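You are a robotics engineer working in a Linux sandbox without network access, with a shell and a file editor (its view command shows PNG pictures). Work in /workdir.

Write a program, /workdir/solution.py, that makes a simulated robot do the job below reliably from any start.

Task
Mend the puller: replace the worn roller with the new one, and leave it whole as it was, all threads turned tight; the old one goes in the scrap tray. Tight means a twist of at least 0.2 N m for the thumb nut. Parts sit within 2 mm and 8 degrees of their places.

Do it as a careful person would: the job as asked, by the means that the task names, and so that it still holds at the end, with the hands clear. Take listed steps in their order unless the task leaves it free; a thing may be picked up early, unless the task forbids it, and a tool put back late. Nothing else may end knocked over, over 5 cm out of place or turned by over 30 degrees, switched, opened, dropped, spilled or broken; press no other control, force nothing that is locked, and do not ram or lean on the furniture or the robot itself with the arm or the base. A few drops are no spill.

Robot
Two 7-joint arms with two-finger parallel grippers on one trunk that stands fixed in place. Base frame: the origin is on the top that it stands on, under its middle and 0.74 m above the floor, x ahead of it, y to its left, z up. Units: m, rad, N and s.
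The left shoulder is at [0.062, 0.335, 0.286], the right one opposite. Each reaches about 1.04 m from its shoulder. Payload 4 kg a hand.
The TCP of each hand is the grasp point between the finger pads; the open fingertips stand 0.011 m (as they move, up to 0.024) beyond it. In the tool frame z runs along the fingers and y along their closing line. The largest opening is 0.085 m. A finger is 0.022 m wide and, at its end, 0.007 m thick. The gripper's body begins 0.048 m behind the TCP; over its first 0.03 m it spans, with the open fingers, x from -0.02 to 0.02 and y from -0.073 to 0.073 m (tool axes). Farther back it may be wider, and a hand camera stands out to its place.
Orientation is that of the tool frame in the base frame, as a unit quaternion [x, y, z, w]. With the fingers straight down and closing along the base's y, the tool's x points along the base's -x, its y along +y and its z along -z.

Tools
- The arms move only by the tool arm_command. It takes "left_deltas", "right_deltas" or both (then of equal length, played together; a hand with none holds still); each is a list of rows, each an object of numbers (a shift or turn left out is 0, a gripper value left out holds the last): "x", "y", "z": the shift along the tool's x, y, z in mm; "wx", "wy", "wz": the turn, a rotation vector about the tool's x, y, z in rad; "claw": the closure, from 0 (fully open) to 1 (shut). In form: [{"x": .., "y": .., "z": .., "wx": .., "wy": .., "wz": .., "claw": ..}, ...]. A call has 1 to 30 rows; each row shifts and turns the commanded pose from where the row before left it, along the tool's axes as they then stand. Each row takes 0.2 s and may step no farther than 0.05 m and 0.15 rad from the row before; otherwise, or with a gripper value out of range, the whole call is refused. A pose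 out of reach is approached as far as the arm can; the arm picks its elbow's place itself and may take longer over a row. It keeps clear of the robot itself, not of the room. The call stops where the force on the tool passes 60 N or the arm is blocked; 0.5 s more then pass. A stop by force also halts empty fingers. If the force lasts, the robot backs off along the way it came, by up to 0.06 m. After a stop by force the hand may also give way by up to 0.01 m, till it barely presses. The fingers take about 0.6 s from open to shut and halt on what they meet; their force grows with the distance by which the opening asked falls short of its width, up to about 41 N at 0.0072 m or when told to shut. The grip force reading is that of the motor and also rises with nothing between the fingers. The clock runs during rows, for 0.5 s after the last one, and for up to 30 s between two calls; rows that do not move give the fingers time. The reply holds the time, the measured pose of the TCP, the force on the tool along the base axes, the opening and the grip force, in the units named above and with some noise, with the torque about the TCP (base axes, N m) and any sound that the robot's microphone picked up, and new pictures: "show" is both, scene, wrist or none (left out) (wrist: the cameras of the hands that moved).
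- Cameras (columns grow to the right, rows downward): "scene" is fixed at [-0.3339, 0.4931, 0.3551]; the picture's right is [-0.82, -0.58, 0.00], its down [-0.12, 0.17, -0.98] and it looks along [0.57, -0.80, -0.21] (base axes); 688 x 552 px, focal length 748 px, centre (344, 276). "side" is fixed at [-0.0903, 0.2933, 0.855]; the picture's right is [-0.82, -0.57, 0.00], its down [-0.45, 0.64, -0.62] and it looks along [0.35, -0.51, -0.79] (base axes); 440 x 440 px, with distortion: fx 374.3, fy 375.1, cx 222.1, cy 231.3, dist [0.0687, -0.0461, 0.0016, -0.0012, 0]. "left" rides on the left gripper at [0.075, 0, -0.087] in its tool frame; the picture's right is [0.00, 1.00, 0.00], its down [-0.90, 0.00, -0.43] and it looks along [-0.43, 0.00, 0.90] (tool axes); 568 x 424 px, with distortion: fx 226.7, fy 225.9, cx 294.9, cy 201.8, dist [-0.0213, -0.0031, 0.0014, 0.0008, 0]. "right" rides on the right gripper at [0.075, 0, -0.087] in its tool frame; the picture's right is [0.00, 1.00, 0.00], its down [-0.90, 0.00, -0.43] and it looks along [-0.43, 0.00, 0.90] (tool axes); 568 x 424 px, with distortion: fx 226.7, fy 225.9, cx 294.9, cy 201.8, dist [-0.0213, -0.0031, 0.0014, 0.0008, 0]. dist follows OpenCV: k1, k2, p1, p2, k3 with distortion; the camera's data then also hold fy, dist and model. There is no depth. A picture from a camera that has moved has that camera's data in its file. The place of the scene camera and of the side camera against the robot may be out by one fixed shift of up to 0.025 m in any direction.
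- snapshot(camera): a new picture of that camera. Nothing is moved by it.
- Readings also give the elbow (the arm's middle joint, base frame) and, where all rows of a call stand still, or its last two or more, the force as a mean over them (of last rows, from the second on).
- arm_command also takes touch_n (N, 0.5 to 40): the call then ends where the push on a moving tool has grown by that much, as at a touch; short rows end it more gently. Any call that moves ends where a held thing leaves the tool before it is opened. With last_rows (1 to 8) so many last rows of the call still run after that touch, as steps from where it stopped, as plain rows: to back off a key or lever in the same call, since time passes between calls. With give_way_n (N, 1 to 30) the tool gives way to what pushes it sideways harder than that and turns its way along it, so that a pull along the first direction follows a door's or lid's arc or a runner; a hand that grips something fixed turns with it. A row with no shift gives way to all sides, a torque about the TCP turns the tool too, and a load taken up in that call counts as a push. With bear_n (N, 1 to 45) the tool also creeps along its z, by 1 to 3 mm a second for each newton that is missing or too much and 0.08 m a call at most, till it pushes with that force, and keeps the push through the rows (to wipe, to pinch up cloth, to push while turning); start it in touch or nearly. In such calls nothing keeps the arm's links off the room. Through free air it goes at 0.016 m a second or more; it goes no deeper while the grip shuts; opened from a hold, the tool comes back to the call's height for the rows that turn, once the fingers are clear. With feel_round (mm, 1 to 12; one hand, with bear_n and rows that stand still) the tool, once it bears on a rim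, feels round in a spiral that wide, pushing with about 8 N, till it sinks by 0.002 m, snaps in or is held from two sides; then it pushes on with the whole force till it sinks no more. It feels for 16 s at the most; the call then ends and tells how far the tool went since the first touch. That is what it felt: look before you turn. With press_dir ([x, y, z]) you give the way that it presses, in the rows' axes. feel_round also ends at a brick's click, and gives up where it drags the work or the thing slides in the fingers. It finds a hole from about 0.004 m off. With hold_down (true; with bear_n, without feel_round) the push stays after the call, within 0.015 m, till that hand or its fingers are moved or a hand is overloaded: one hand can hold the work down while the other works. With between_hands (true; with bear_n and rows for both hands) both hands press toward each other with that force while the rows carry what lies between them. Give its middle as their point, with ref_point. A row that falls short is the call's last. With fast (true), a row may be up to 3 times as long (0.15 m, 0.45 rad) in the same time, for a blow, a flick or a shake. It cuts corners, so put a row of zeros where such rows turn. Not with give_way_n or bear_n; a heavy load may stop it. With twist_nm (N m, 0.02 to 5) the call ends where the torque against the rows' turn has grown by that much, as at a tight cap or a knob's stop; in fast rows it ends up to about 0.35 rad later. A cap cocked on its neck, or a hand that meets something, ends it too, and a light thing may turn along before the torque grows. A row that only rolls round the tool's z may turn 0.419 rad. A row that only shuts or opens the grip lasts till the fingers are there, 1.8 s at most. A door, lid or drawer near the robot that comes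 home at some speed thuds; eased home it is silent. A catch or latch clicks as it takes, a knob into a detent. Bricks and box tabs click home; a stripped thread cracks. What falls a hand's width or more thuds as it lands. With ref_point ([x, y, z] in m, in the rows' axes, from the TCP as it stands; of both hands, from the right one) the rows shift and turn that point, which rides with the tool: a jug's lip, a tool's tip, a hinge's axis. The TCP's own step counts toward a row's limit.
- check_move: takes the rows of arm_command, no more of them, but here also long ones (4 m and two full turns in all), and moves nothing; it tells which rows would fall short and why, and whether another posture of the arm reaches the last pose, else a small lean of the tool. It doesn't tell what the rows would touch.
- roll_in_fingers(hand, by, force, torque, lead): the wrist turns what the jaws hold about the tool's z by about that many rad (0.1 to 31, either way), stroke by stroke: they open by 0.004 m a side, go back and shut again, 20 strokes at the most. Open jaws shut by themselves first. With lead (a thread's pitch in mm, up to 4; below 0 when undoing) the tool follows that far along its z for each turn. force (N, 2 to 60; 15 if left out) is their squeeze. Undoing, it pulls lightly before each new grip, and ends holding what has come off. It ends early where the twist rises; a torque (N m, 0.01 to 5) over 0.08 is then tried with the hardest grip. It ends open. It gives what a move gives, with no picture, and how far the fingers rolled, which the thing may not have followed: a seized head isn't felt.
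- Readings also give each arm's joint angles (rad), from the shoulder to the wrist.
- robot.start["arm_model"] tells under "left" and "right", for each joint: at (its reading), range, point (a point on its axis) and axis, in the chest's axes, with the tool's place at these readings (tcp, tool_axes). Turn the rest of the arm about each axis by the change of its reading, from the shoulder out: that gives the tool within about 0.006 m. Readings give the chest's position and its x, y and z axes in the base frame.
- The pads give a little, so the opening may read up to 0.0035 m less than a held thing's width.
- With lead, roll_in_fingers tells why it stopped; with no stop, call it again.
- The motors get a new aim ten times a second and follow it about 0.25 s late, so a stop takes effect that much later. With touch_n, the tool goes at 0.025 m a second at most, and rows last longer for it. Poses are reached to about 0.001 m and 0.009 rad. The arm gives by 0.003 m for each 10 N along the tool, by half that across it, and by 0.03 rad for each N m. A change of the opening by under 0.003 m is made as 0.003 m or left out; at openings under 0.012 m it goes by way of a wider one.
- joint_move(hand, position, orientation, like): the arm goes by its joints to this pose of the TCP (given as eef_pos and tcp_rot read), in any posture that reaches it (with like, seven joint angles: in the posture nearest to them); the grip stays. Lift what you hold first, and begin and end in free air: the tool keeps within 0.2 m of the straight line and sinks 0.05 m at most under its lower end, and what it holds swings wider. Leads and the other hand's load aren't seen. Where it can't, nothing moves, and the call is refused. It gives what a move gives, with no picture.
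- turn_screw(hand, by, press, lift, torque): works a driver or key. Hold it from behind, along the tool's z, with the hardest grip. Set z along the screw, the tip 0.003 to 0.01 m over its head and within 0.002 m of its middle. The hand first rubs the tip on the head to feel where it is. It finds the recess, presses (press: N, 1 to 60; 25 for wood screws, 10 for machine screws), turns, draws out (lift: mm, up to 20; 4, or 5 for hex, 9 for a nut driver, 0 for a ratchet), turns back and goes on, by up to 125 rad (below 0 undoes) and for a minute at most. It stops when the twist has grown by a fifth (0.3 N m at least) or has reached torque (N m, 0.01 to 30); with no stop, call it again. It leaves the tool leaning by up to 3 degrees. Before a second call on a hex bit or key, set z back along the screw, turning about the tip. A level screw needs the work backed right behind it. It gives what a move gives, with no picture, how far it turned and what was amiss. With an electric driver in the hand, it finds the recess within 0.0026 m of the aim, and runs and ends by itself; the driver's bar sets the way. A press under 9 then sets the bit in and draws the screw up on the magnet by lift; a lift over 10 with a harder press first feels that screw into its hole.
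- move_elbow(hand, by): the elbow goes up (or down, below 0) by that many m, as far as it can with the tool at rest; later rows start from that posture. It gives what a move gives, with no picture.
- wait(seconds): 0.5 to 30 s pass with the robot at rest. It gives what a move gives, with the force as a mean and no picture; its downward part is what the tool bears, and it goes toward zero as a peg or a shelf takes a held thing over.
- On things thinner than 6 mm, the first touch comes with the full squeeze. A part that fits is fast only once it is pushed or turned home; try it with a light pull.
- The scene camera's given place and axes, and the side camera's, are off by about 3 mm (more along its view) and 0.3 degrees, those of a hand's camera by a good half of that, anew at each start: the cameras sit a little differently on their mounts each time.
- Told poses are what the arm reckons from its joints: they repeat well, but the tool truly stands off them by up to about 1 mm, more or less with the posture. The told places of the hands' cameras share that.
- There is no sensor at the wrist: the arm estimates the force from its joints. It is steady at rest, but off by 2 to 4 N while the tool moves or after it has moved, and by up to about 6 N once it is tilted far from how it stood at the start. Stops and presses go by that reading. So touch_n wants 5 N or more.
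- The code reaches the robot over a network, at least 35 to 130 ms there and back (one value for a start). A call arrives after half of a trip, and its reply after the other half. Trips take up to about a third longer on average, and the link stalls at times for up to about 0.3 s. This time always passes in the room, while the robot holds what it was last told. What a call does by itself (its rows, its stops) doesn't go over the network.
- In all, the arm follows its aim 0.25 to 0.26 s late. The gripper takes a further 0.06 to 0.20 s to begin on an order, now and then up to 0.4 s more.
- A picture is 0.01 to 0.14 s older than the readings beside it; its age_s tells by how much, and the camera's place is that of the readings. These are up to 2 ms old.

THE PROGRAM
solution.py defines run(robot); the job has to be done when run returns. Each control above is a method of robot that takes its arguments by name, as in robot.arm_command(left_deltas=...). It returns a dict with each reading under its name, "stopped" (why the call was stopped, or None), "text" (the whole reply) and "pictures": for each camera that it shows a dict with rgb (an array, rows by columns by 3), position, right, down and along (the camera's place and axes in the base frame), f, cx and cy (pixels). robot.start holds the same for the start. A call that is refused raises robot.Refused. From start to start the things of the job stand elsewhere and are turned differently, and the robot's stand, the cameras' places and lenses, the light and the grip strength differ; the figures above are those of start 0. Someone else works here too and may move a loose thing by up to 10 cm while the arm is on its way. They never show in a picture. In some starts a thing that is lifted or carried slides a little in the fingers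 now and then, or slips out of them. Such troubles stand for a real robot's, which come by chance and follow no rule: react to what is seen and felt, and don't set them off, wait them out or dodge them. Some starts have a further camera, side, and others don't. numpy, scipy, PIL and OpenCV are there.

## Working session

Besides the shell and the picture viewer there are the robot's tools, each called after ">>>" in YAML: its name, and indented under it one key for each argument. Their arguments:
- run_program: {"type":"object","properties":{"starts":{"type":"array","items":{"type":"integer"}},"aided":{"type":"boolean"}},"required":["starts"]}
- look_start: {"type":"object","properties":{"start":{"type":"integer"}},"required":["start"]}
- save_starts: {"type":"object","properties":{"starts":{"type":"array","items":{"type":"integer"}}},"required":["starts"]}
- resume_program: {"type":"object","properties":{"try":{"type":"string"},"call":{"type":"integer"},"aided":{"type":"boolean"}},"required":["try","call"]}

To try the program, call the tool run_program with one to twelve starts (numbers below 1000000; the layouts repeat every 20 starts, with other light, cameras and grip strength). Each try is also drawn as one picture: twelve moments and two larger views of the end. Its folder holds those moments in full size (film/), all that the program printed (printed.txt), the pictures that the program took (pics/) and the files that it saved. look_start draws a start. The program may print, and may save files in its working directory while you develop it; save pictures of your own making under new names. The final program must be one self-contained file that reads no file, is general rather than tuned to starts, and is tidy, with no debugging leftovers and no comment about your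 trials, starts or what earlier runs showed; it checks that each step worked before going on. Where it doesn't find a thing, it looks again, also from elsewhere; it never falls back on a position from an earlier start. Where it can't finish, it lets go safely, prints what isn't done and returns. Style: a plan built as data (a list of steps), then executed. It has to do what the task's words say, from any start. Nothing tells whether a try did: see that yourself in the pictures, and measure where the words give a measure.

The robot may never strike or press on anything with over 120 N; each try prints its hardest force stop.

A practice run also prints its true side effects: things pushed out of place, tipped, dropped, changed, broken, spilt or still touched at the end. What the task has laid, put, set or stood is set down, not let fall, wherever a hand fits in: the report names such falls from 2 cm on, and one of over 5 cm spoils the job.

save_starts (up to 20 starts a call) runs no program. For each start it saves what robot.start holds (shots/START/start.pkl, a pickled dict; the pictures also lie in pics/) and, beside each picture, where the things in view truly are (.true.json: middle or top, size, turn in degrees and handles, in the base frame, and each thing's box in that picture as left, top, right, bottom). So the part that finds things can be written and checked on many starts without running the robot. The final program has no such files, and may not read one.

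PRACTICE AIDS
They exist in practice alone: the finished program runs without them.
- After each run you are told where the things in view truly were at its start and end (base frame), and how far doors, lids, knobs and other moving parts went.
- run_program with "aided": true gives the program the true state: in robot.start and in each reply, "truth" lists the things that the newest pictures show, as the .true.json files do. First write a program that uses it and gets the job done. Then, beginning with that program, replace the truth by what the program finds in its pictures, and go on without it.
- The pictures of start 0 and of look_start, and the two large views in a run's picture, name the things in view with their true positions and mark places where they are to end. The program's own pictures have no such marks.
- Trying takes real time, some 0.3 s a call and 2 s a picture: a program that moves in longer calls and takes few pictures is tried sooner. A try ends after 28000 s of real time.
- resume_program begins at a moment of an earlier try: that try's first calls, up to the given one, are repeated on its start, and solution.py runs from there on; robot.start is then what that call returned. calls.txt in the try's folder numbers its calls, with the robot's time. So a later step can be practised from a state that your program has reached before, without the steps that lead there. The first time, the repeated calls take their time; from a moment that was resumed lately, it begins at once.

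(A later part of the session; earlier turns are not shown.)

```bash
cd /workdir && cat src/b_vision.py src/c_arm.py
```

```text
# ---------------------------------------------------------------- seeing

CAMERA_PLACE = np.array([0.075, 0.0, -0.0876])
CAMERA_AXES = Rotation.from_rotvec([-0.349, -0.349, 1.543]).as_matrix()


class View:
    """A picture of the hand's camera. mount is how the camera sits off its drawing: a shift and a turn."""

    def __init__(self, picture, tcp, mount):
        self.rgb = np.asarray(picture["rgb"], np.float32)
        self.focal = np.array([picture["f"], picture.get("fy", picture["f"])])
        self.centre = np.array([picture["cx"], picture["cy"]]) - 0.5
        self.dist = picture.get("dist", [0.0] * 5)
        told = Rotation.from_matrix(np.column_stack([picture[key] for key in ("right", "down", "along")]))
        self.tcp, self.tool = tcp, told.as_matrix() @ CAMERA_AXES.T
        self.mounted(mount)

    def mounted(self, mount):
        self.eye = self.tcp + self.tool @ (CAMERA_PLACE + mount[:3])
        self.axes = self.tool @ CAMERA_AXES @ Rotation.from_rotvec(mount[3:]).as_matrix()
        return self

    def project(self, points):
        """Pixels of points in the base frame; those far out of sight go to (-9, -9)."""
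        x, y, z = np.moveaxis((points - self.eye) @ self.axes, -1, 0)
        in_front = np.hypot(x, y) < 1.9 * z
        x, y = x / np.where(in_front, z, 1), y / np.where(in_front, z, 1)
        k1, k2, p1, p2, k3 = self.dist
        r = x * x + y * y
        gain = 1 + r * (k1 + r * (k2 + r * k3))
        bent = np.stack([x * gain + 2 * p1 * x * y + p2 * (r + 2 * x * x),
                         y * gain + 2 * p2 * x * y + p1 * (r + 2 * y * y)], -1)
        return np.where(in_front[..., None], bent * self.focal + self.centre, -9.0)

    def shows(self, pixels):
        return ((pixels > 3) & (pixels < np.array(self.rgb.shape[1::-1]) - 4)).all(-1)

    def sample(self, pixels):
        flat = pixels.reshape(-1, pixels.shape[-2], 2).astype(np.float32)
        colours = cv2.remap(self.rgb, flat, None, cv2.INTER_CUBIC, borderMode=cv2.BORDER_REPLICATE)
        return colours.reshape(*pixels.shape[:-1], 3).clip(0, 255)

    def bare_table(self, points):
        """Which points of the table top show bare: they lie in the largest calm grey area of the picture."""
        tone = np.log(cv2.GaussianBlur(self.rgb, (0, 0), 1.0) + 20)
        slope = np.hypot(cv2.Sobel(tone, -1, 1, 0), cv2.Sobel(tone, -1, 0, 1)).max(-1) / 8
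        grey = (np.ptp(tone, axis=-1) < 0.2) & (tone.mean(-1) > np.log(75))
        areas, _ = ndimage.label(ndimage.binary_erosion(grey & (slope < 0.022), iterations=2, border_value=1))
        largest = 1 + np.bincount(areas.ravel(), minlength=2)[1:].argmax()
        table = ndimage.binary_dilation(areas == largest, iterations=3)
        islands, count = ndimage.label(~table)
        each = np.arange(1, count + 1)
        stain = ((ndimage.maximum(slope, islands, each) < 0.09) & (ndimage.sum(~grey, islands, each) < 3)
                 & (ndimage.sum(~table, islands, each) < 1500))
        table |= np.r_[False, stain][islands]
        pixels = self.project(points)
        shown = self.shows(pixels)
        column, row = np.moveaxis(np.rint(pixels * shown[..., None]).astype(int), -1, 0)
        return shown & table[row, column]


def tinted(colours, tint):
    red, green, blue = np.moveaxis(np.log(colours + 4), -1, 0)
    measures = (red - green, green - blue, colours.mean(-1))
    return np.all([(low <= value) & (value <= high) for value, (low, high) in zip(measures, tint)], axis=0)


def grid(around, count, step, floor):
    """Points on a square round a place, raised by the height of the floor under each."""
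    ticks = np.arange(-count, count + 1) * step
    points = np.stack([*np.meshgrid(ticks, ticks, indexing="ij"), np.zeros((len(ticks),) * 2)], -1) + around
    if floor:
        points[..., 2] += floor(points)
    return points


def patches(view, kind, around, span, allowed, floor, hidden):
    """Places with a patch of a round part's colour and size, however it lies, best first.

    The rows that show the hand are left out, and so are the things whose corners hidden holds.
    """
    step, size = 0.001, np.sqrt(kind.width * (kind.width + kind.height) / 2)
    middle = around * [1, 1, 0] + [0, 0, (kind.width + kind.height) / 4]
    points = grid(middle, int((span + 2 * size) / step), step, floor)
    pixels = view.project(points)
    mask = tinted(cv2.GaussianBlur(view.rgb, (0, 0), 0.7), kind.tint).astype(np.float32)
    for corners in map(view.project, hidden):
        if view.shows(corners).any():
            cv2.fillConvexPoly(mask, cv2.convexHull(corners[(corners != -9).all(1)].astype(np.int32)), 0.0)
    mask[int(view.project(view.tcp + view.tool @ [0.013, 0, 0.025])[1]):] = 0
    tint = cv2.remap(mask, pixels.astype(np.float32), None, cv2.INTER_LINEAR) * view.shows(pixels)
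    near, wide = (cv2.GaussianBlur(tint, (0, 0), share * size / step) for share in (0.3, 0.7))
    score = 2.2 * (near - wide)
    peaks = (score == ndimage.maximum_filter(score, int(0.7 * size / step))) & (score > 0.45)
    found = points[peaks][np.argsort(-score[peaks])]
    return found[allowed(found) & (abs(found - middle)[:, :2].max(-1) < span)]


def match(view, kind, around, span, allowed, headings, step, floor=None):
    """Search for the top of an upright thing, by its edges and its colour. Gives a score and a Place."""
    reach = int(kind.radius / step) + 2
    points = grid(around, int(span / step) + reach, step, floor)
    pixels = view.project(points)
    shown = view.shows(pixels)
    colours = cv2.GaussianBlur(view.sample(pixels), (0, 0), max(0.8, 0.0009 / step))
    tone = np.log(colours + 20)
    slope = (cv2.Sobel(tone, -1, 0, 1) + 1j * cv2.Sobel(tone, -1, 1, 0)) / 8
    energy = (abs(slope) ** 2).mean(-1).astype(np.float32) + 1e-9
    sharp = np.clip(2 * (1 - 0.8 * cv2.GaussianBlur(energy, (0, 0), 3) / energy), 0, 1)
    # Squaring a slope doubles its angle, so that dark-to-light and light-to-dark count alike.
    lines = (slope ** 2).mean(-1) / (energy + 0.015 ** 2) * sharp * shown
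    layers = [layer.astype(np.float32) for layer in (lines.real, lines.imag, tinted(colours, kind.tint) & shown)]
    valid = np.zeros(shown.shape, bool)
    valid[reach:-reach, reach:-reach] = allowed(points[reach:-reach, reach:-reach])
    best = (0.0, None)
    for heading in headings:
        edges = placed(kind.edges, 0, turned(heading)).reshape(-1, 2, 3)
        face = placed(kind.face, 0, turned(heading)).reshape(-1, 2, 3)
        normals = (edges[:, 1, 0] + 1j * edges[:, 1, 1]) ** 2
        responses = []
        for layer, spots, weights in zip(layers, (edges, edges, face), (normals.real, normals.imag, 1.0)):
            kernel = np.zeros((2 * reach + 1,) * 2, np.float32)
            np.add.at(kernel, tuple(np.rint(spots[:, 0, :2] / step).astype(int).T + reach), weights / len(spots))
            responses.append(cv2.filter2D(layer, -1, kernel))
        score = (responses[0] + responses[1]) * np.clip(responses[2] / 0.7, 0, 1) ** 2 * valid
        peak = np.unravel_index(score.argmax(), score.shape)
        if score[peak] > best[0]:
            best = (float(score[peak]), Place(points[peak], heading))
    return best


def nearest_edges(view, edges, reach, blur):
    """For each piece of edge, the colour step nearest to it in the picture: pixels, normals and a weight."""
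    pixels = view.project(edges[..., 0, :])
    normals = np.gradient(pixels, axis=1)[..., ::-1] * [1, -1]
    normals /= np.linalg.norm(normals, axis=-1, keepdims=True) + 1e-9
    shifts = np.arange(-reach - 3, reach + 3.01, 0.25)
    profile = view.sample(pixels[:, :, None] + normals[:, :, None] * shifts[:, None]).mean(1)
    profile = ndimage.gaussian_filter1d(profile, blur / 0.25, axis=1, mode="nearest")[:, 8:-8]
    steps = np.linalg.norm(profile[:, 4:] - profile[:, :-4], axis=-1) / (profile[:, 2:-2].mean(-1) + 30)
    shifts = shifts[11:-11]
    before, here, after = steps[:, :-2], steps[:, 1:-1], steps[:, 2:]
    peaks = (here >= before) & (here > after)
    best = np.arange(len(edges)), np.argmax(peaks * np.sqrt(here) * np.exp(-0.5 * (shifts / reach) ** 2), 1)
    fine = (before - after)[best] / (2 * (before - 2 * here + after)[best] - 1e-9)
    shift = shifts[best[1]] + 0.25 * np.clip(fine, -1, 1)
    weights = peaks[best] * view.shows(pixels).all(1) * np.minimum(1, here[best] / 0.15)
    return pixels + normals * shift[:, None, None], normals, weights


def fit(scene, guess, doubt, reaches=(3, 2, 1.5, 1.5), blur=0.3):
    """Adjust the numbers in guess, each within about its doubt, till the model's edges lie on the pictures' edges.

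    scene(numbers) gives pairs of a view and the edges in it. Gives the numbers and the share of edges met.
    """
    guess, doubt, change = np.array(guess, float), np.array(doubt), np.zeros(len(guess))
    for reach in reaches:
        found = [nearest_edges(view, edges, reach, blur) for view, edges in scene(guess + change * doubt)]
        strength = np.concatenate([weights for _, _, weights in found])

        def misses(trial):
            pairs = zip(scene(guess + trial * doubt), found)
            return np.concatenate([((view.project(edges[..., 0, :]) - aims) * normals).sum(-1).mean(1)
                                   for (view, edges), (aims, normals, _) in pairs])

        for _ in range(4):
            miss = misses(change)
            slopes = np.column_stack([misses(change + 1e-3 * unit) - miss for unit in np.eye(len(guess))]) / 1e-3
            weighted = slopes.T * (4 * strength / (1 + (miss / (0.3 * reach)) ** 2))
            change -= np.linalg.solve(weighted @ slopes + np.eye(len(guess)), weighted @ miss + change)
    return guess + change * doubt, float(np.mean(strength * (abs(misses(change)) < 0.8)))


def posture(views, kind, spot, floor):
    """How a round part stands, lies or leans near a spot, by its edges in some views. Gives a Place, or None."""
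    def trial(place):
        doubt = [0.003, 0.003, 0.003 * place.askew, 0.3 * (place.tilt % np.pi > 0), 0.2 * place.askew]
        for reaches in ((7, 5, 3), (2, 1.5)):
            shapes = [kind.edges_from((view.eye - kind.origin(place)) @ place.axes) for view in views]

            def scene(numbers):
                there = Place(numbers[:3], *numbers[3:])
                return [(view, placed(edges, kind.origin(there), there.axes)) for view, edges in zip(views, shapes)]

            numbers, share = fit(scene, [*place.top, place.heading, place.tilt], doubt, reaches, kind.blur)
            place = Place(numbers[:3], *numbers[3:])
        return (share - 0.35) * sum(map(len, shapes)), share, place

    def best(spots, ways, rise=0.0):
        return max((trial(Place(np.array([*spot[:2], floor(spot) + rise + kind.tall(tilt)]), heading, tilt))
                    for spot, (heading, tilt) in product(spots, ways)), key=lambda result: result[0])

    spots = [spot] + [spot + 0.007 * turned(angle)[:, 0] for angle in np.arange(6) * np.pi / 3]
    headings, ends = np.arange(12) * np.pi / 6, 2 if kind.hub else 1
    resting = [(0.0, tilt) for tilt in (0.0, UPSIDE_DOWN)[:ends]] + list(product(headings[:6 * ends], [LYING]))
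    leaning = list(product(headings[::2], np.radians([20, 55, 125, 160])[:2 * ends]))
    settled = best(spots, resting)
    if settled[1] < 0.78:
        _, share, askew = best(spots, leaning, 0.003)
        settled = max(settled, best([askew.top], resting), key=lambda result: result[0])
        if share > max(0.6, settled[1] + 0.14):
            return askew
    return settled[2] if settled[1] > 0.48 else None

# ---------------------------------------------------------------- moving
# A pose is [x, y, z, yaw, lean]: the fingers point down, turned by yaw and leant about their closing line.

FULL_OPENING, FINGER_WIDTH = 0.0853, 0.022
WRIST_OFFSET, UPPER_ARM, FOREARM = 0.309, 0.4208, 0.3143
UP = np.array([0, 0, 1.0, 0, 0])
MAST = [(0, 0, 0, 0, 0, 0.055, 0.1), (-0.035, 0, 0, 0.09, 0.03, 0, 0.135), (-0.12, 0, 0, 0.1, 0, 0.025, 0.7)]


def tool_axes(poses):
    angles = np.asarray(poses)[..., 3:] + [0, np.pi]
    return Rotation.from_euler("ZY", angles.reshape(-1, 2)).as_matrix().reshape(*angles.shape[:-1], 3, 3)


def fingertip(opening):
    """How far the fingertips stand beyond the TCP; they swing forward as they close."""
    return 0.93 * np.sqrt(0.05714 ** 2 - (opening / 2 - 0.0049) ** 2) - 0.029


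def hand_balls(opening):
    """The hand as balls in the tool's frame: x, y, z and radius."""
    half, tip = opening / 2, fingertip(opening)
    balls = [(x, half + 0.0035, tip - back, 0.005) for x in (-0.007, 0, 0.007) for back in (0.005, 0.015, 0.026)]
    balls += [(0, half + 0.008, tip - 0.044, 0.015), (0, half / 2 + 0.030, -0.052, 0.019), (0, 0.05, -0.072, 0.021)]
    balls += [(x, -y, z, radius) for x, y, z, radius in balls]
    balls += [(0, 0, -0.075, 0.025), (0, 0, -0.11, 0.042)] + [(0, 0, z, 0.048) for z in (-0.16, -0.21, -0.26, -0.31)]
    return np.array(balls + [(0.082, 0, -0.1, 0.028), (0.05, 0, -0.12, 0.02)])


class Arm:
    """One arm. It keeps track of the commanded pose, which rows are relative to and which is not told."""

    def __init__(self, robot, hand):
        self.robot, self.hand = robot, hand
        joints = np.array(robot.start["arm_model"][hand]["point"]) + robot.start["chest position"]
        self.shoulder = np.array([*joints[0, :2], joints[1, 2]])
        self.read(robot.start)
        self.restart()

    def read(self, reply):
        self.reply = reply
        self.tcp = np.array(reply[f"{self.hand}_eef_pos"])
        self.axes = Rotation.from_quat(reply[f"{self.hand}_tcp_rot"]).as_matrix()
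        self.opening = reply[f"{self.hand}_opening"]
        self.twist = reply[f"{self.hand}_moment"][2]

    def restart(self):
        """Take the measured pose for the commanded one, as the robot does after a stop."""
        self.aim, self.aim_axes = self.tcp.copy(), self.axes.copy()
        yaw = np.arctan2(-self.axes[0, 1], self.axes[1, 1])
        self.pose = np.array([*self.tcp, yaw, np.arctan2(self.axes[2, 0], -self.axes[2, 2])])
        _, last_joint = self.wrist(self.pose)
        self.pose[3] += wrapped(last_joint) - last_joint

    def call(self, control, **arguments):
        try:
            return getattr(self.robot, control)(**arguments)
        except self.robot.Refused as refusal:
            raise Trouble(f"{control} was refused: {refusal}") from refusal

    def send(self, rows, **options):
        """Play rows, in as many calls as they need. Tells whether they were stopped."""
        for first in range(0, len(rows), 30):
            self.read(self.call("arm_command", **{f"{self.hand}_deltas": rows[first:first + 30]}, **options))
            if self.reply["stopped"]:
                self.restart()
                return True
        return False

    def rows(self, way, step=0.04, turn=0.14):
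        """Rows through the poses of way, and where they leave the commanded pose. Shifts count in 0.1 mm."""
        rows, start, position, axes = [], self.pose, self.aim, self.aim_axes
        for end in way:
            count = int(max(np.linalg.norm((end - start)[:3]) / step, np.linalg.norm((end - start)[3:]) / turn)) + 1
            for pose in np.linspace(start, end, count + 1)[1:]:
                shift = np.round(1000 * (pose[:3] - position) @ axes, 1)
                rotation = np.round(Rotation.from_matrix(axes.T @ tool_axes(pose)).as_rotvec(), 3)
                rows.append(dict(zip(("x", "y", "z", "wx", "wy", "wz"), map(float, (*shift, *rotation)))))
                position, axes = position + axes @ shift / 1000, axes @ Rotation.from_rotvec(rotation).as_matrix()
            start = end
        return rows, position, axes

    def push(self, pose, step=0.04, **options):
        """Go straight to a pose where something may be in the way. Tells whether the move was stopped."""
        start, (rows, position, axes) = self.pose, self.rows([pose], step)
        stopped = self.send(rows, **options)
        if not stopped:
            self.pose, self.aim, self.aim_axes = pose.copy(), position, axes
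        elif "row's line" in self.reply["stopped"]:
            way = (pose - start)[:3]
            left = (position - self.tcp) @ way / (way @ way) * way
            self.pose, self.aim, self.aim_axes = pose - [*left, 0, 0], position - left, axes
        return stopped

    def move(self, pose, step=0.04, **options):
        """Go straight to a pose through free air, and check that the tool is there."""
        if self.push(pose, step, **options):
            raise Trouble(self.reply["stopped"])
        turn = Rotation.from_matrix(self.axes @ self.aim_axes.T).as_rotvec()
        if np.linalg.norm(self.tcp - self.aim) > 0.004 or np.linalg.norm(turn) > 0.04:
            self.restart()
            raise Trouble("the arm fell short")
        self.aim = self.aim + 0.25 * (self.tcp - self.aim)
        self.aim_axes = Rotation.from_rotvec(0.25 * turn).as_matrix() @ self.aim_axes

    def roll(self, angle, opening=None, before=0.0, after=0.0, rate=0.4, **options):
        """Set the fingers, turn about the vertical, and rise before and after that. Tells whether it was stopped."""
        count = int(abs(angle) / rate) + 1
        turn, before, after = round(-angle / count, 3), round(before, 4), round(after, 4)
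        rows = [] if opening is None else [{"claw": 1 - opening / FULL_OPENING}]
        rows += [{"z": -1000 * before}] * bool(before) + [{"wz": turn}] * count + [{"z": -1000 * after}] * bool(after)
        if self.send(rows, **options):
            return True
        self.pose = self.pose + [0, 0, before + after, -turn * count, 0]
        self.aim = self.aim - self.aim_axes[:, 2] * (before + after)
        self.aim_axes = self.aim_axes @ turned(turn * count)
        return False

    def feel_round(self):
        """Bear down on what is held and feel round till it sinks."""
        if not self.send([{"x": 0.0}] * 3, bear_n=12, feel_round=2):
            self.pose[:3], self.aim = self.tcp, self.tcp.copy()

    def fingers(self, opening):
        self.send([{"claw": float(np.clip(1 - opening / FULL_OPENING, 0, 1))}])

    def view(self, mount):
        self.send([{"x": 0.0}], show="wrist")
        return View(self.reply["pictures"][self.hand], self.tcp, mount)

    def wrist(self, poses):
        """From the shoulder to the wrist, and the last joint's angle with the elbow on top."""
        arm = poses[..., :3] - WRIST_OFFSET * tool_axes(poses)[..., 2] - self.shoulder
        return arm, poses[..., 3] + np.pi - np.arctan2(arm[..., 1], arm[..., 0])

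    def reaches(self, poses):
        arm, last_joint = self.wrist(poses)
        length = np.linalg.norm(arm, axis=-1)
        return (length > 0.255) & (length < 0.715) & (abs(last_joint) < 2.45) & (np.hypot(*arm[..., :2].T).T > 0.15)

    def can_follow(self, way):
        rows, _, _ = self.rows(way, step=0.12, turn=0.5)
        return "short" not in self.call("check_move", **{f"{self.hand}_deltas": rows[:30]})["text"]

    def unfold(self, pose):
        """Go to an upright pose by the joints, into the posture with the elbow on top."""
        (x, y, z), last_joint = self.wrist(pose)
        elbow = np.arccos((x * x + y * y + z * z - UPPER_ARM ** 2 - FOREARM ** 2) / (2 * UPPER_ARM * FOREARM))
        lift = np.arctan2(np.hypot(x, y), z) - np.arctan2(FOREARM * np.sin(elbow), UPPER_ARM + FOREARM * np.cos(elbow))
        side = -np.sign(self.shoulder[1])
        like = [side * np.arctan2(y, x), lift, 0, elbow, 0, np.pi - lift - elbow, side * wrapped(last_joint)]
        self.read(self.call("joint_move", hand=self.hand, position=pose[:3].tolist(), like=np.array(like).tolist(),
                            orientation=Rotation.from_matrix(tool_axes(pose)).as_quat().tolist()))
        self.restart()
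        if np.linalg.norm(self.tcp - pose[:3]) > 0.01:
            raise Trouble(f"the {self.hand} arm did not get to its place")


class Bench:
    """What is known of the table: where it is bare, where the things are, and how much room they leave."""

    CELL, CORNER = 0.003, np.array([-0.1, -0.55])

    def __init__(self, working_shoulder, idle_shoulder):
        ticks = [self.CORNER[axis] + self.CELL * np.arange(count) for axis, count in enumerate((267, 350))]
        self.points = np.stack([*np.meshgrid(*ticks, indexing="ij"), np.zeros((267, 350))], -1)
        self.bare = np.zeros((267, 350), bool)
        self.gap = None     # signed distance to whatever is neither bare table nor a known thing
        self.robot = [(*working_shoulder[:2], 0, 0, 0, 0.052, 0.4), (*idle_shoulder[:2], 0, 0, 0, 0.066, 0.6), *MAST]
        self.puller = None
        self.places = {}

    def at(self, layer, points):
        cells = np.rint((points[..., :2] - self.CORNER) / self.CELL).astype(int).clip(0, np.array(layer.shape) - 1)
        return layer[cells[..., 0], cells[..., 1]]

    def enclosed(self):
        """The bare table together with whatever stands within it."""
        radius = 0.1 / self.CELL
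        return ndimage.distance_transform_edt(ndimage.distance_transform_edt(~self.bare) < radius) > radius - 1

    def on_puller(self, x, y, z):
        return self.puller.top + turned(self.puller.heading) @ [x, y, z]

    def blocks(self, without=()):
        """The robot, the puller and the known things as blocks."""
        blocks = list(self.robot) + pieces_as_blocks(PULLER_BLOCKS, self.puller)
        for name, place in self.places.items():
            if name not in without:
                blocks += [KINDS[name].block(place)] if name in PARTS else pieces_as_blocks(TRAY_BLOCKS, place)
        return np.array(blocks)

    def floor(self, points, without=()):
        """The height of the broad known thing under each point, or of the table."""
        blocks = self.blocks(without)
        blocks = blocks[(blocks[:, 3:5].min(1) > 0.02) & (blocks[:, 6] < STUD_TOP)]
        return ((self.beside(blocks, points) < 0.002) * blocks[:, 6]).max(-1)

    @staticmethod
    def beside(blocks, points):
        """The level distance from each point to each block."""
        x, y, heading, half_x, half_y, corner, _ = blocks.T
        offset = ((points[..., :1] - x) + 1j * (points[..., 1:2] - y)) * np.exp(-1j * heading)
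        out_x, out_y = abs(offset.real) - half_x, abs(offset.imag) - half_y
        return np.hypot(out_x.clip(0), out_y.clip(0)) + np.maximum(out_x, out_y).clip(None, 0) - corner

    def map_strangers(self):
        """Whatever is not bare table, nor a known thing or its shadow, is to be kept clear of."""
        strange = ~self.bare & (self.beside(self.blocks(), self.points).min(-1) > 0.03)
        strange = ndimage.binary_opening(strange, iterations=6)
        self.gap = self.CELL * (ndimage.distance_transform_edt(~strange) - ndimage.distance_transform_edt(strange))

    def from_strangers(self, points):
        """Strange things are taken to be 0.28 m high, and from 0.11 m up to lean away from the robot as leaflets do."""
        nearer = points - (points[..., 2:] - 0.11).clip(0) * [0.5, 0, 0]
        return np.max([self.at(self.gap, points), self.at(self.gap, nearer), points[..., 2] - 0.28], axis=0)

    def clearance(self, points, without=()):
        """The distance from points in the air to the nearest thing on the table."""
        blocks = self.blocks(without)
        beside, above = self.beside(blocks, points), points[..., 2:] - blocks[:, 6]
        known = np.where((beside > 0) & (above > 0), np.hypot(beside, above), np.maximum(beside, above)).min(-1)
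        return np.minimum(known, self.from_strangers(points))

    def room(self, poses, balls, without=()):
        """The least distance between anything on the table and balls that ride on the tool, for each pose."""
        points = poses[:, None, :3] + balls[:, :3] @ tool_axes(poses).swapaxes(1, 2)
        table = np.where(balls[:, 3] > 0.01, points[..., 2], np.inf)
        return (np.minimum(self.clearance(points, without), table) - balls[:, 3]).min(-1)
```

```bash
cd /workdir && sed -n 1,420p src/d_job.py
```

```text
# ---------------------------------------------------------------- the job

SURVEY_SPOTS = [(0.30, -0.20), (0.24, -0.02), (0.24, 0.17)]
FURTHER_SPOTS = [(0.42, 0.05), (0.44, -0.16), (0.36, -0.36), (0.14, 0.04), (0.14, -0.10)]
SEARCH_STEPS = [(0, 0, 0.22), (0, -0.17, 0.24), (0, 0.17, 0.24), (-0.1, 0, 0.2), (0.1, 0, 0.2)]
SURVEY_HEIGHT, CLEAR_HEIGHT, HOVER = 0.33, 0.14, 0.055
STRAY = 0.35        # how far a lost thing may have got
SLACK = 0.014       # the fingers open this much wider than a part
HOME_YAW = -np.pi / 2
YAWS = HOME_YAW + np.radians(np.arange(-240, 136, 15))
LEANS = np.radians(np.arange(-40, 41, 5))
TURN_UP = np.radians([45, -35])     # going from one of these leans to the other turns a fallen part up
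NUDGES = [(0, 0), (0.001, 0), (-0.001, 0), (0, 0.001), (0, -0.001)]
TIGHT = 0.25        # N m; more than is asked, as the wrist's reading is rough


@dataclass
class Hold:
    """How a part sits in the hand: its origin and its axes in the tool's frame, and how to set it down."""
    name: str
    origin: np.ndarray
    axes: np.ndarray
    turn: float             # the hand's yaw less the part's heading
    lean: float
    fallen: bool = False
    early: float = 0.0      # how far above the table it was last stopped

    @property
    def hull(self):
        return self.origin + KINDS[self.name].hull @ self.axes.T

    def place(self, pose, floor=0.0):
        middle = pose[:3] + tool_axes(pose) @ self.hull.mean(0)
        top = np.array([*middle[:2], floor + KINDS[self.name].height])
        return Place(top, pose[3] - self.turn, LYING if self.fallen else 0.0)

    def poses(self, spots, floor, yaws, leans):
        """The poses that stand the part on floor with its middle over spots."""
        poses = np.stack(np.broadcast_arrays(spots[..., 0], spots[..., 1], floor, yaws, leans), -1).astype(float)
        hull = self.hull @ tool_axes(poses).swapaxes(-1, -2)
        poses[..., :2] -= hull[..., :2].mean(-2)
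        poses[..., 2] -= hull[..., 2].min(-1)
        return poses


class Job:
    def __init__(self, robot):
        self.arm, self.idle_arm = Arm(robot, "right"), Arm(robot, "left")
        self.bench = Bench(self.arm.shoulder, self.idle_arm.shoulder)
        self.places = self.bench.places
        self.mount = np.zeros(6)
        self.hold = None
        self.seated, self.parked = set(), set()
        self.reserved = {}
        self.blocked = []
        self.tried, self.failed = [], []    # the poses chosen in this attempt at a step, and in those before it

    # ---- the steps of the plan

    def make_room(self):
        """Raise both hands, put the left one aside and unfold the right arm."""
        for arm, pose in ((self.idle_arm, [0.40, 0.45, 0.42, 0.9, 0]), (self.arm, [0.30, -0.20, 0.38, HOME_YAW, 0])):
            arm.push(arm.pose + UP * (0.42 - arm.pose[2]))
            arm.restart()
            arm.unfold(np.array(pose))

    def survey(self):
        """Look over the table from above: find the puller, the new roller, the tray and the bare places."""
        views, found = [], {}
        wanted = {"gear cover": 0.075, "new roller": NEW_ROLLER.height, "scrap tray": TRAY.height}
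        for number, spot in enumerate(SURVEY_SPOTS + FURTHER_SPOTS, 1):
            self.arm.move(np.array([*spot, SURVEY_HEIGHT, HOME_YAW, 0]))
            views.append(self.arm.view(self.mount))
            self.bench.bare |= views[-1].bare_table(self.bench.points)
            if number < len(SURVEY_SPOTS):
                continue
            area = self.bench.enclosed()
            for (name, top), view in product(wanted.items(), views):
                seen = match(view, KINDS[name], np.array([0.27, -0.05, top]), 0.38,
                             lambda points: self.bench.at(area, points), headings_of(KINDS[name], 0.002), 0.002)
                found[name] = max(found.get(name, seen), seen, key=lambda result: result[0])
            views = []
            if min(score for score, _ in found.values()) > 0.4:
                break
        else:
            raise Trouble("not seen: " + ", ".join(name for name, (score, _) in found.items() if score <= 0.4))
        self.places.update({name: place for name, (_, place) in found.items()})
        cover = self.places["gear cover"]
        self.bench.puller = Place(cover.top * [1, 1, 0], cover.heading)

    def measure_puller(self):
        """Look at the puller with the hand turned three ways, which gives its place and the camera's mount."""
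        bench, views, sightings = self.bench, [], []
        for turn, along, height in ((0, 0, 0.19), (0, -0.04, 0.125), (-1, 0, 0.125), (-2, 0.04, 0.125), (0, 0, 0.125)):
            pose = np.array([*bench.on_puller(0, along, height), self.puller_yaw() + turn * np.pi / 2, 0])
            if not views:
                self.arm.move(pose + UP * (SURVEY_HEIGHT - height))
            self.arm.move(pose)
            views.append(self.arm.view(self.mount))
            headings = bench.puller.heading + np.radians(np.arange(-6, 6.1, 1.5))
            score, place = match(views[-1], COVER, bench.on_puller(0, 0, 0.075), 0.02, anywhere, headings, 0.001)
            sightings += [(*place.top[:2], place.heading)] if score > 0.3 else []
        if len(sightings) < 3:
            raise Trouble("the gear cover does not show from near")
        edges, start = whole_puller_edges(), np.mean(sightings, axis=0)

        def scene(numbers):
            return [(view.mounted(numbers[3:]), placed(edges, [*numbers[:2], 0], turned(numbers[2]))) for view in views]

        fits = [fit(scene, [*start + [0, 0, flip], *np.zeros(6)], [0.01, 0.01, 0.05] + [0.002] * 3 + [0.003] * 3,
                    (7, 5, 3, 2, 1.5, 1.5)) for flip in (0, np.pi)]
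        numbers, share = max(fits, key=lambda result: result[1])
        if share < 0.6:
            raise Trouble("the puller does not look as it should")
        bench.puller, self.mount = Place(np.array([*numbers[:2], 0]), numbers[2]), numbers[3:]
        self.seated = set(PARTS) - {"new roller"}
        self.places.update({name: self.seat(name) for name in self.seated})
        bench.map_strangers()

    def reserve_room(self, name):
        """Keep a place on the table free for a large part, before the small ones take up the room."""
        top = np.array([0, 0, fingertip(KINDS[name].width) - KINDS[name].depth])
        hold = Hold(name, top, tool_axes([0, 0, 0, HOME_YAW, 0]).T, HOME_YAW, 0.0)
        self.reserved[name] = KINDS[name].block(hold.place(self.first_open(self.parking_poses(hold))), 0.004)

    def unscrew(self, name):
        """Turn a thumb nut off its thread, half a turn at a stroke, till a light pull lifts it."""
        if name not in self.seated:
            return
        arm, place = self.arm, self.places[name]
        self.reach_round(name, self.puller_yaw() - 0.75 * np.pi)
        for _ in range(30):
            rise = min(THREAD_PITCH / 2, self.resting_place(name).top[2] - place.top[2])
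            arm.roll(np.pi, opening=0, after=rise)
            self.check_grip(name)
            place.top[2] += rise
            if rise < THREAD_PITCH / 2 and self.nut_is_free():
                self.take_hold(name)
                return
            arm.roll(-np.pi, opening=NUT.width + 0.01)
        raise Trouble(f"the {name} does not come off")

    def take_off(self, name):
        """Stand a part on the table."""
        if name not in self.parked:
            self.fetch(name)
            self.set_aside()

    def scrap(self, name):
        """Set a part down in the middle of the scrap tray. One that lies in there out of reach may stay."""
        if not self.hold:
            self.look_for("scrap tray")
            try:
                self.grasp(name)
            except NoRoom:
                if self.in_tray(name):
                    return
                raise
        self.lift()
        for _ in range(4):
            tray = self.places["scrap tray"]
            yaws, leans = np.array(list(product(YAWS, LEANS))).T
            poses = self.hold.poses(tray.top, TRAY_FLOOR, yaws, leans)
            pose = self.first_open(self.ranked(poses, hand_balls(KINDS[name].width + SLACK)))
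            self.travel(pose + UP * 0.09)
            if not self.locate(self.arm.view(self.mount), "scrap tray"):
                self.search("scrap tray")
            if np.linalg.norm(self.places["scrap tray"].top - tray.top) < 0.006:
                break
        else:
            raise Trouble("the scrap tray does not stay put")
        self.travel(pose + UP * 0.03)
        self.set_down(pose, self.hold.place(pose, TRAY_FLOOR))

    def put_on(self, name):
        """Thread a part onto its shaft or studs and lower it onto its seat."""
        arm, kind, seat = self.arm, KINDS[name], self.resting_place(name)
        if self.hold:
            self.set_aside()
        self.fetch(name)
        entry = SHAFT_TOP if PARTS[name][1] in (WHEEL_SHAFT, ROLLER_SHAFT) else STUD_TOP
        for nudge in NUDGES:
            self.travel(self.over_seat(seat, entry + 0.008))
            self.check_hold()
            shift = np.array([*nudge, 0, 0, 0])
            self.carry(self.over_seat(seat, entry + 0.003) + shift, 0.004)
            arm.push(self.over_seat(seat, entry - 0.005) + shift, 0.002)
            self.check_grip(name)
            if arm.tcp[2] - arm.pose[2] < 0.0025:
                break
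            arm.push(self.over_seat(seat, entry + 0.008) + shift, 0.004)
        else:
            raise Trouble(f"the {name} does not go on")
        pose = self.over_seat(seat, seat.top[2] - kind.height)
        if not kind.round:
            pose[:2] = self.middle_of_play()
        for _ in range(4):
            if self.lower(pose) < 0.0025:
                break
            arm.feel_round()
        else:
            raise Trouble(f"the {name} does not go down to its seat")
        self.let_go(name, seat)
        self.seated.add(name)

    def screw_tight(self, name):
        """Run a thumb nut down its thread, half a turn at a stroke, and tighten it."""
        if name not in self.seated:
            self.put_on(name)
        arm, place, seat = self.arm, self.places[name], self.seat(name)
        self.reach_round(name, self.puller_yaw() + 0.25 * np.pi)
        engaged = place.top[2] < self.resting_place(name).top[2]
        for _ in range(30):
            start, to_go = arm.pose.copy(), place.top[2] - seat.top[2]
            press, fall, nearly = 0 if engaged else 0.002, min(THREAD_PITCH / 2, to_go), to_go < THREAD_PITCH
            resisted = arm.roll(-np.pi, opening=0, before=-press, after=press - fall, twist_nm=0.3 if nearly else 1)
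            self.check_grip(name)
            engaged = engaged or not self.nut_is_free()
            place.top[2] -= fall * engaged
            if nearly and (resisted or to_go == fall) and self.tighten(start):
                self.let_go(name, seat)
                return
            arm.roll(start[3] - arm.pose[3], opening=NUT.width + 0.01)
            if resisted or nearly or not engaged:
                arm.move(start - UP * fall * engaged)
        raise Trouble(f"the {name} does not get tight")

    def check_work(self):
        """See that the worn roller is still in the tray and that the puller looks whole."""
        self.look_for("scrap tray")
        self.look_for("worn roller")
        if not self.in_tray("worn roller"):
            self.scrap("worn roller")
        view, edges = self.look_at(self.bench.on_puller(0, 0, STUD_TOP), 0.055), whole_puller_edges()
        _, share = fit(lambda shift: [(view, placed(edges, self.bench.puller.top + shift, self.bench.puller.axes))],
                       np.zeros(3), [0.001] * 3)
        if share < 0.55:
            raise Trouble("the puller does not look whole")

    def withdraw(self):
        self.travel(np.array([*SURVEY_SPOTS[1], SURVEY_HEIGHT, HOME_YAW, 0]))

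    # ---- when a step fails

    def back_off(self):
        """Get the hand clear of the work."""
        arm = self.arm
        self.tried, self.failed = [], self.failed + self.tried
        if self.hold and not self.grips(self.hold.name):
            self.lose(self.hold.name)
        if not self.hold:
            arm.fingers(arm.opening + 0.01)
        if arm.pose[2] < CLEAR_HEIGHT:
            arm.push(arm.pose + UP * (CLEAR_HEIGHT - arm.pose[2]), 0.012)

    def lose(self, name):
        """Count a part as fallen somewhere below the hand; a fallen part is searched for before it is taken."""
        self.hold, self.places[name] = None, Place(self.arm.tcp * [1, 1, 0], tilt=LYING)
        self.seated.discard(name)
        self.parked.discard(name)

    def make_way(self, name, trouble):
        """Get at a part that is out of sight or reach: take off what is over the puller's base, or slide it clear."""
        over = [other for other in PARTS if other in self.seated and "roller" not in other]
        if over and (isinstance(trouble, NotSeen) or self.bench.floor(self.places[name].top, [name]) == BASE_TOP):
            trouble.detour = [("reserve_room", other) for other in over if not KINDS[other].round]
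            trouble.detour += [("take_off", other) for other in [*over, name]]
            trouble.detour += [("put_on", other) for other in reversed(over) if "new roller" in self.seated]
        elif isinstance(trouble, NoRoom) and not (name == "worn roller" and self.in_tray(name)):
            self.draw_clear(name)

    def give_up(self):
        """Put down what is in the hand, on the table or else right where it is, and leave the table."""
        for move in (self.set_aside, self.lower_and_open, self.withdraw):
            try:
                if self.hold or (move == self.withdraw and self.bench.gap is not None):
                    move()
            except Trouble as trouble:
                print(f"While letting go: {trouble}")

    def lower_and_open(self):
        self.arm.push(self.arm.pose - UP * self.foot_height(), 0.004, touch_n=8)
        self.hold = None
        self.back_off()

    # ---- the puller

    def seat(self, name):
        _, along, top = PARTS[name]
        return Place(self.bench.on_puller(0, along, top), self.bench.puller.heading)

    def resting_place(self, name):
        """Where a part comes to rest on the puller: on its seat, or for a nut on the start of the thread."""
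        place = self.seat(name)
        place.top[2] += THREAD_LENGTH * (KINDS[name] is NUT)
        return place

    def puller_yaw(self):
        """The yaw at which the fingers close across the puller."""
        return HOME_YAW + wrapped(2 * self.bench.puller.heading) / 2

    def over_seat(self, seat, floor):
        """The pose that has the held part over its seat with its foot at the height of floor."""
        yaw = self.puller_yaw()
        if not KINDS[self.hold.name].round:
            yaw = handy(seat.heading + self.hold.turn)
        return self.hold.poses(seat.top, floor, yaw, 0)

    def middle_of_play(self):
        """Feel how far a plate shifts each way on the thin ends of the studs, and go to the middle of that."""
        arm, pose = self.arm, self.arm.pose.copy()
        for axis in (0, 1):
            ends = []
            for shift in (0.002, -0.002):
                arm.push(pose + shift * np.eye(5)[axis], 0.002)
                ends.append(arm.tcp[axis])
            pose[axis] = np.mean(ends)
        arm.push(pose, 0.002)
        return pose[:2]

    def nut_is_free(self):
        """Pull lightly at the nut in the fingers: it follows only if it is off its thread."""
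        arm, pose, height = self.arm, self.arm.pose.copy(), self.arm.tcp[2]
        arm.push(pose + UP * 0.0035, 0.002)
        followed = arm.tcp[2] - height
        arm.push(pose, 0.002)
        return followed > 0.0022

    def tighten(self, start):
        """Grip the nut anew and turn on slowly till the fingers slip. Tells whether the twist showed it tight."""
        arm = self.arm
        arm.roll(start[3] - arm.pose[3], opening=NUT.width + 0.01)
        arm.move(start)
        twists = []
        for number in range(13):
            arm.roll(-0.08, opening=0 if number == 4 else None, rate=0.05)
            twists.append(arm.twist)
        arm.roll(-0.5, rate=0.05)
        free, gripped = np.mean(twists[1:4]), np.array(twists[4:-1])
        return (gripped[1:] + gripped[:-1]).max() / 2 - free > TIGHT

    # ---- finding things

    def locate(self, view, name):
        """Measure a thing near where it is thought to be. Tells whether it is there."""
        kind, place = KINDS[name], self.places[name]
        headings = [0.0] if kind.round else place.heading + np.radians(np.arange(-9, 9.1, 1.5))
        # Straight edges still match when a thing is shifted along them, so such a thing is sought more widely.
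        score, seen = match(view, kind, place.top, 0.012 if kind.round else kind.radius, anywhere, headings, 0.001)
        if score < 0.35 or np.linalg.norm(seen.top - place.top) > 0.018:
            return False

        def scene(numbers):
            return [(view, placed(kind.edges, [*numbers[:2], place.top[2]], turned(numbers[2])))]

        fits = [fit(scene, [*seen.top[:2], seen.heading + flip], [0.003, 0.003, 0 if kind.round else 0.05],
                    blur=kind.blur) for flip in ((0,) if kind.round else (0, np.pi))]
        (x, y, heading), share = max(fits, key=lambda result: result[1])
        if share < 0.3:
            return False
        self.places[name] = Place(np.array([x, y, place.top[2]]), heading)
        return True

    def hiding(self, spot, poses):
        """How much something stands between a spot and the camera at each pose, from 0 (not at all) to 1.5."""
        eyes = poses[..., :3] + tool_axes(poses) @ CAMERA_PLACE
        return 60 * (0.015 - self.bench.clearance(np.linspace(spot, eyes, 9)[2:]).min(0)).clip(0, 0.025)

    def look_at(self, spot, distance, yaws=YAWS):
        """A view of a spot from above, with the fingertips and all else beside the line of sight."""
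        further, yaws, leans = np.array(list(product((0, 0.035, 0.07), yaws, LEANS))).T
        poses = np.stack(np.broadcast_arrays(*spot, yaws, leans), -1)
        axes = tool_axes(poses)
        poses[:, :3] -= 0.025 * axes[..., 0] + (distance + further[:, None]) * axes[..., 2]
        costs = 5 * further + self.hiding(spot, poses)
        self.travel(self.first_open(self.ranked(poses, self.balls() + [0, 0, 0, 0.008], costs=costs, rise=0), rise=0))
        return self.arm.view(self.mount)

    def look_for(self, name):
        if self.places[name].tilt or not self.locate(self.look_at(self.places[name].top, 0.11), name):
            self.search(name)

    def in_tray(self, name):
        return self.bench.beside(np.array([TRAY.block(self.places["scrap tray"])]), self.places[name].top)[0] < -0.01

    def search(self, name):
        """Look for a thing that is not where it was: there, round about, and then all over the table."""
        if name in PARTS and self.fell_onto_seat(name):
            return
        last, examined = self.places[name].top * [1, 1, 0], []
        for x, y, height in [*last + SEARCH_STEPS, *((*spot, SURVEY_HEIGHT) for spot in SURVEY_SPOTS + FURTHER_SPOTS)]:
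            spot = np.array([x, y, 0])
            try:
                for point in self.sightings(self.look_at(spot, height), name, spot, 0.25)[:3]:
                    if all(np.linalg.norm(point.top - other.top) > 0.015 for other in examined):
                        examined.append(point)
                        if self.examine(name, point):
                            return
            except Trouble:
                self.back_off()
        raise NotSeen(f"the {name} is nowhere to be seen")

    def fell_onto_seat(self, name):
        """Feel whether a part that was lost over its seat has fallen onto it."""
        lost, seat = self.places[name], self.resting_place(name)
        if np.linalg.norm((lost.top - seat.top)[:2]) > 0.02:
            return False
        self.places[name] = seat
        try:
            self.reach_round(name, self.puller_yaw())
            self.arm.fingers(0)
            self.check_grip(name)
            self.seated.add(name)
        except Trouble:
            self.places[name] = lost
        self.back_off()
        return name in self.seated

    def sightings(self, view, name, around, span):
```

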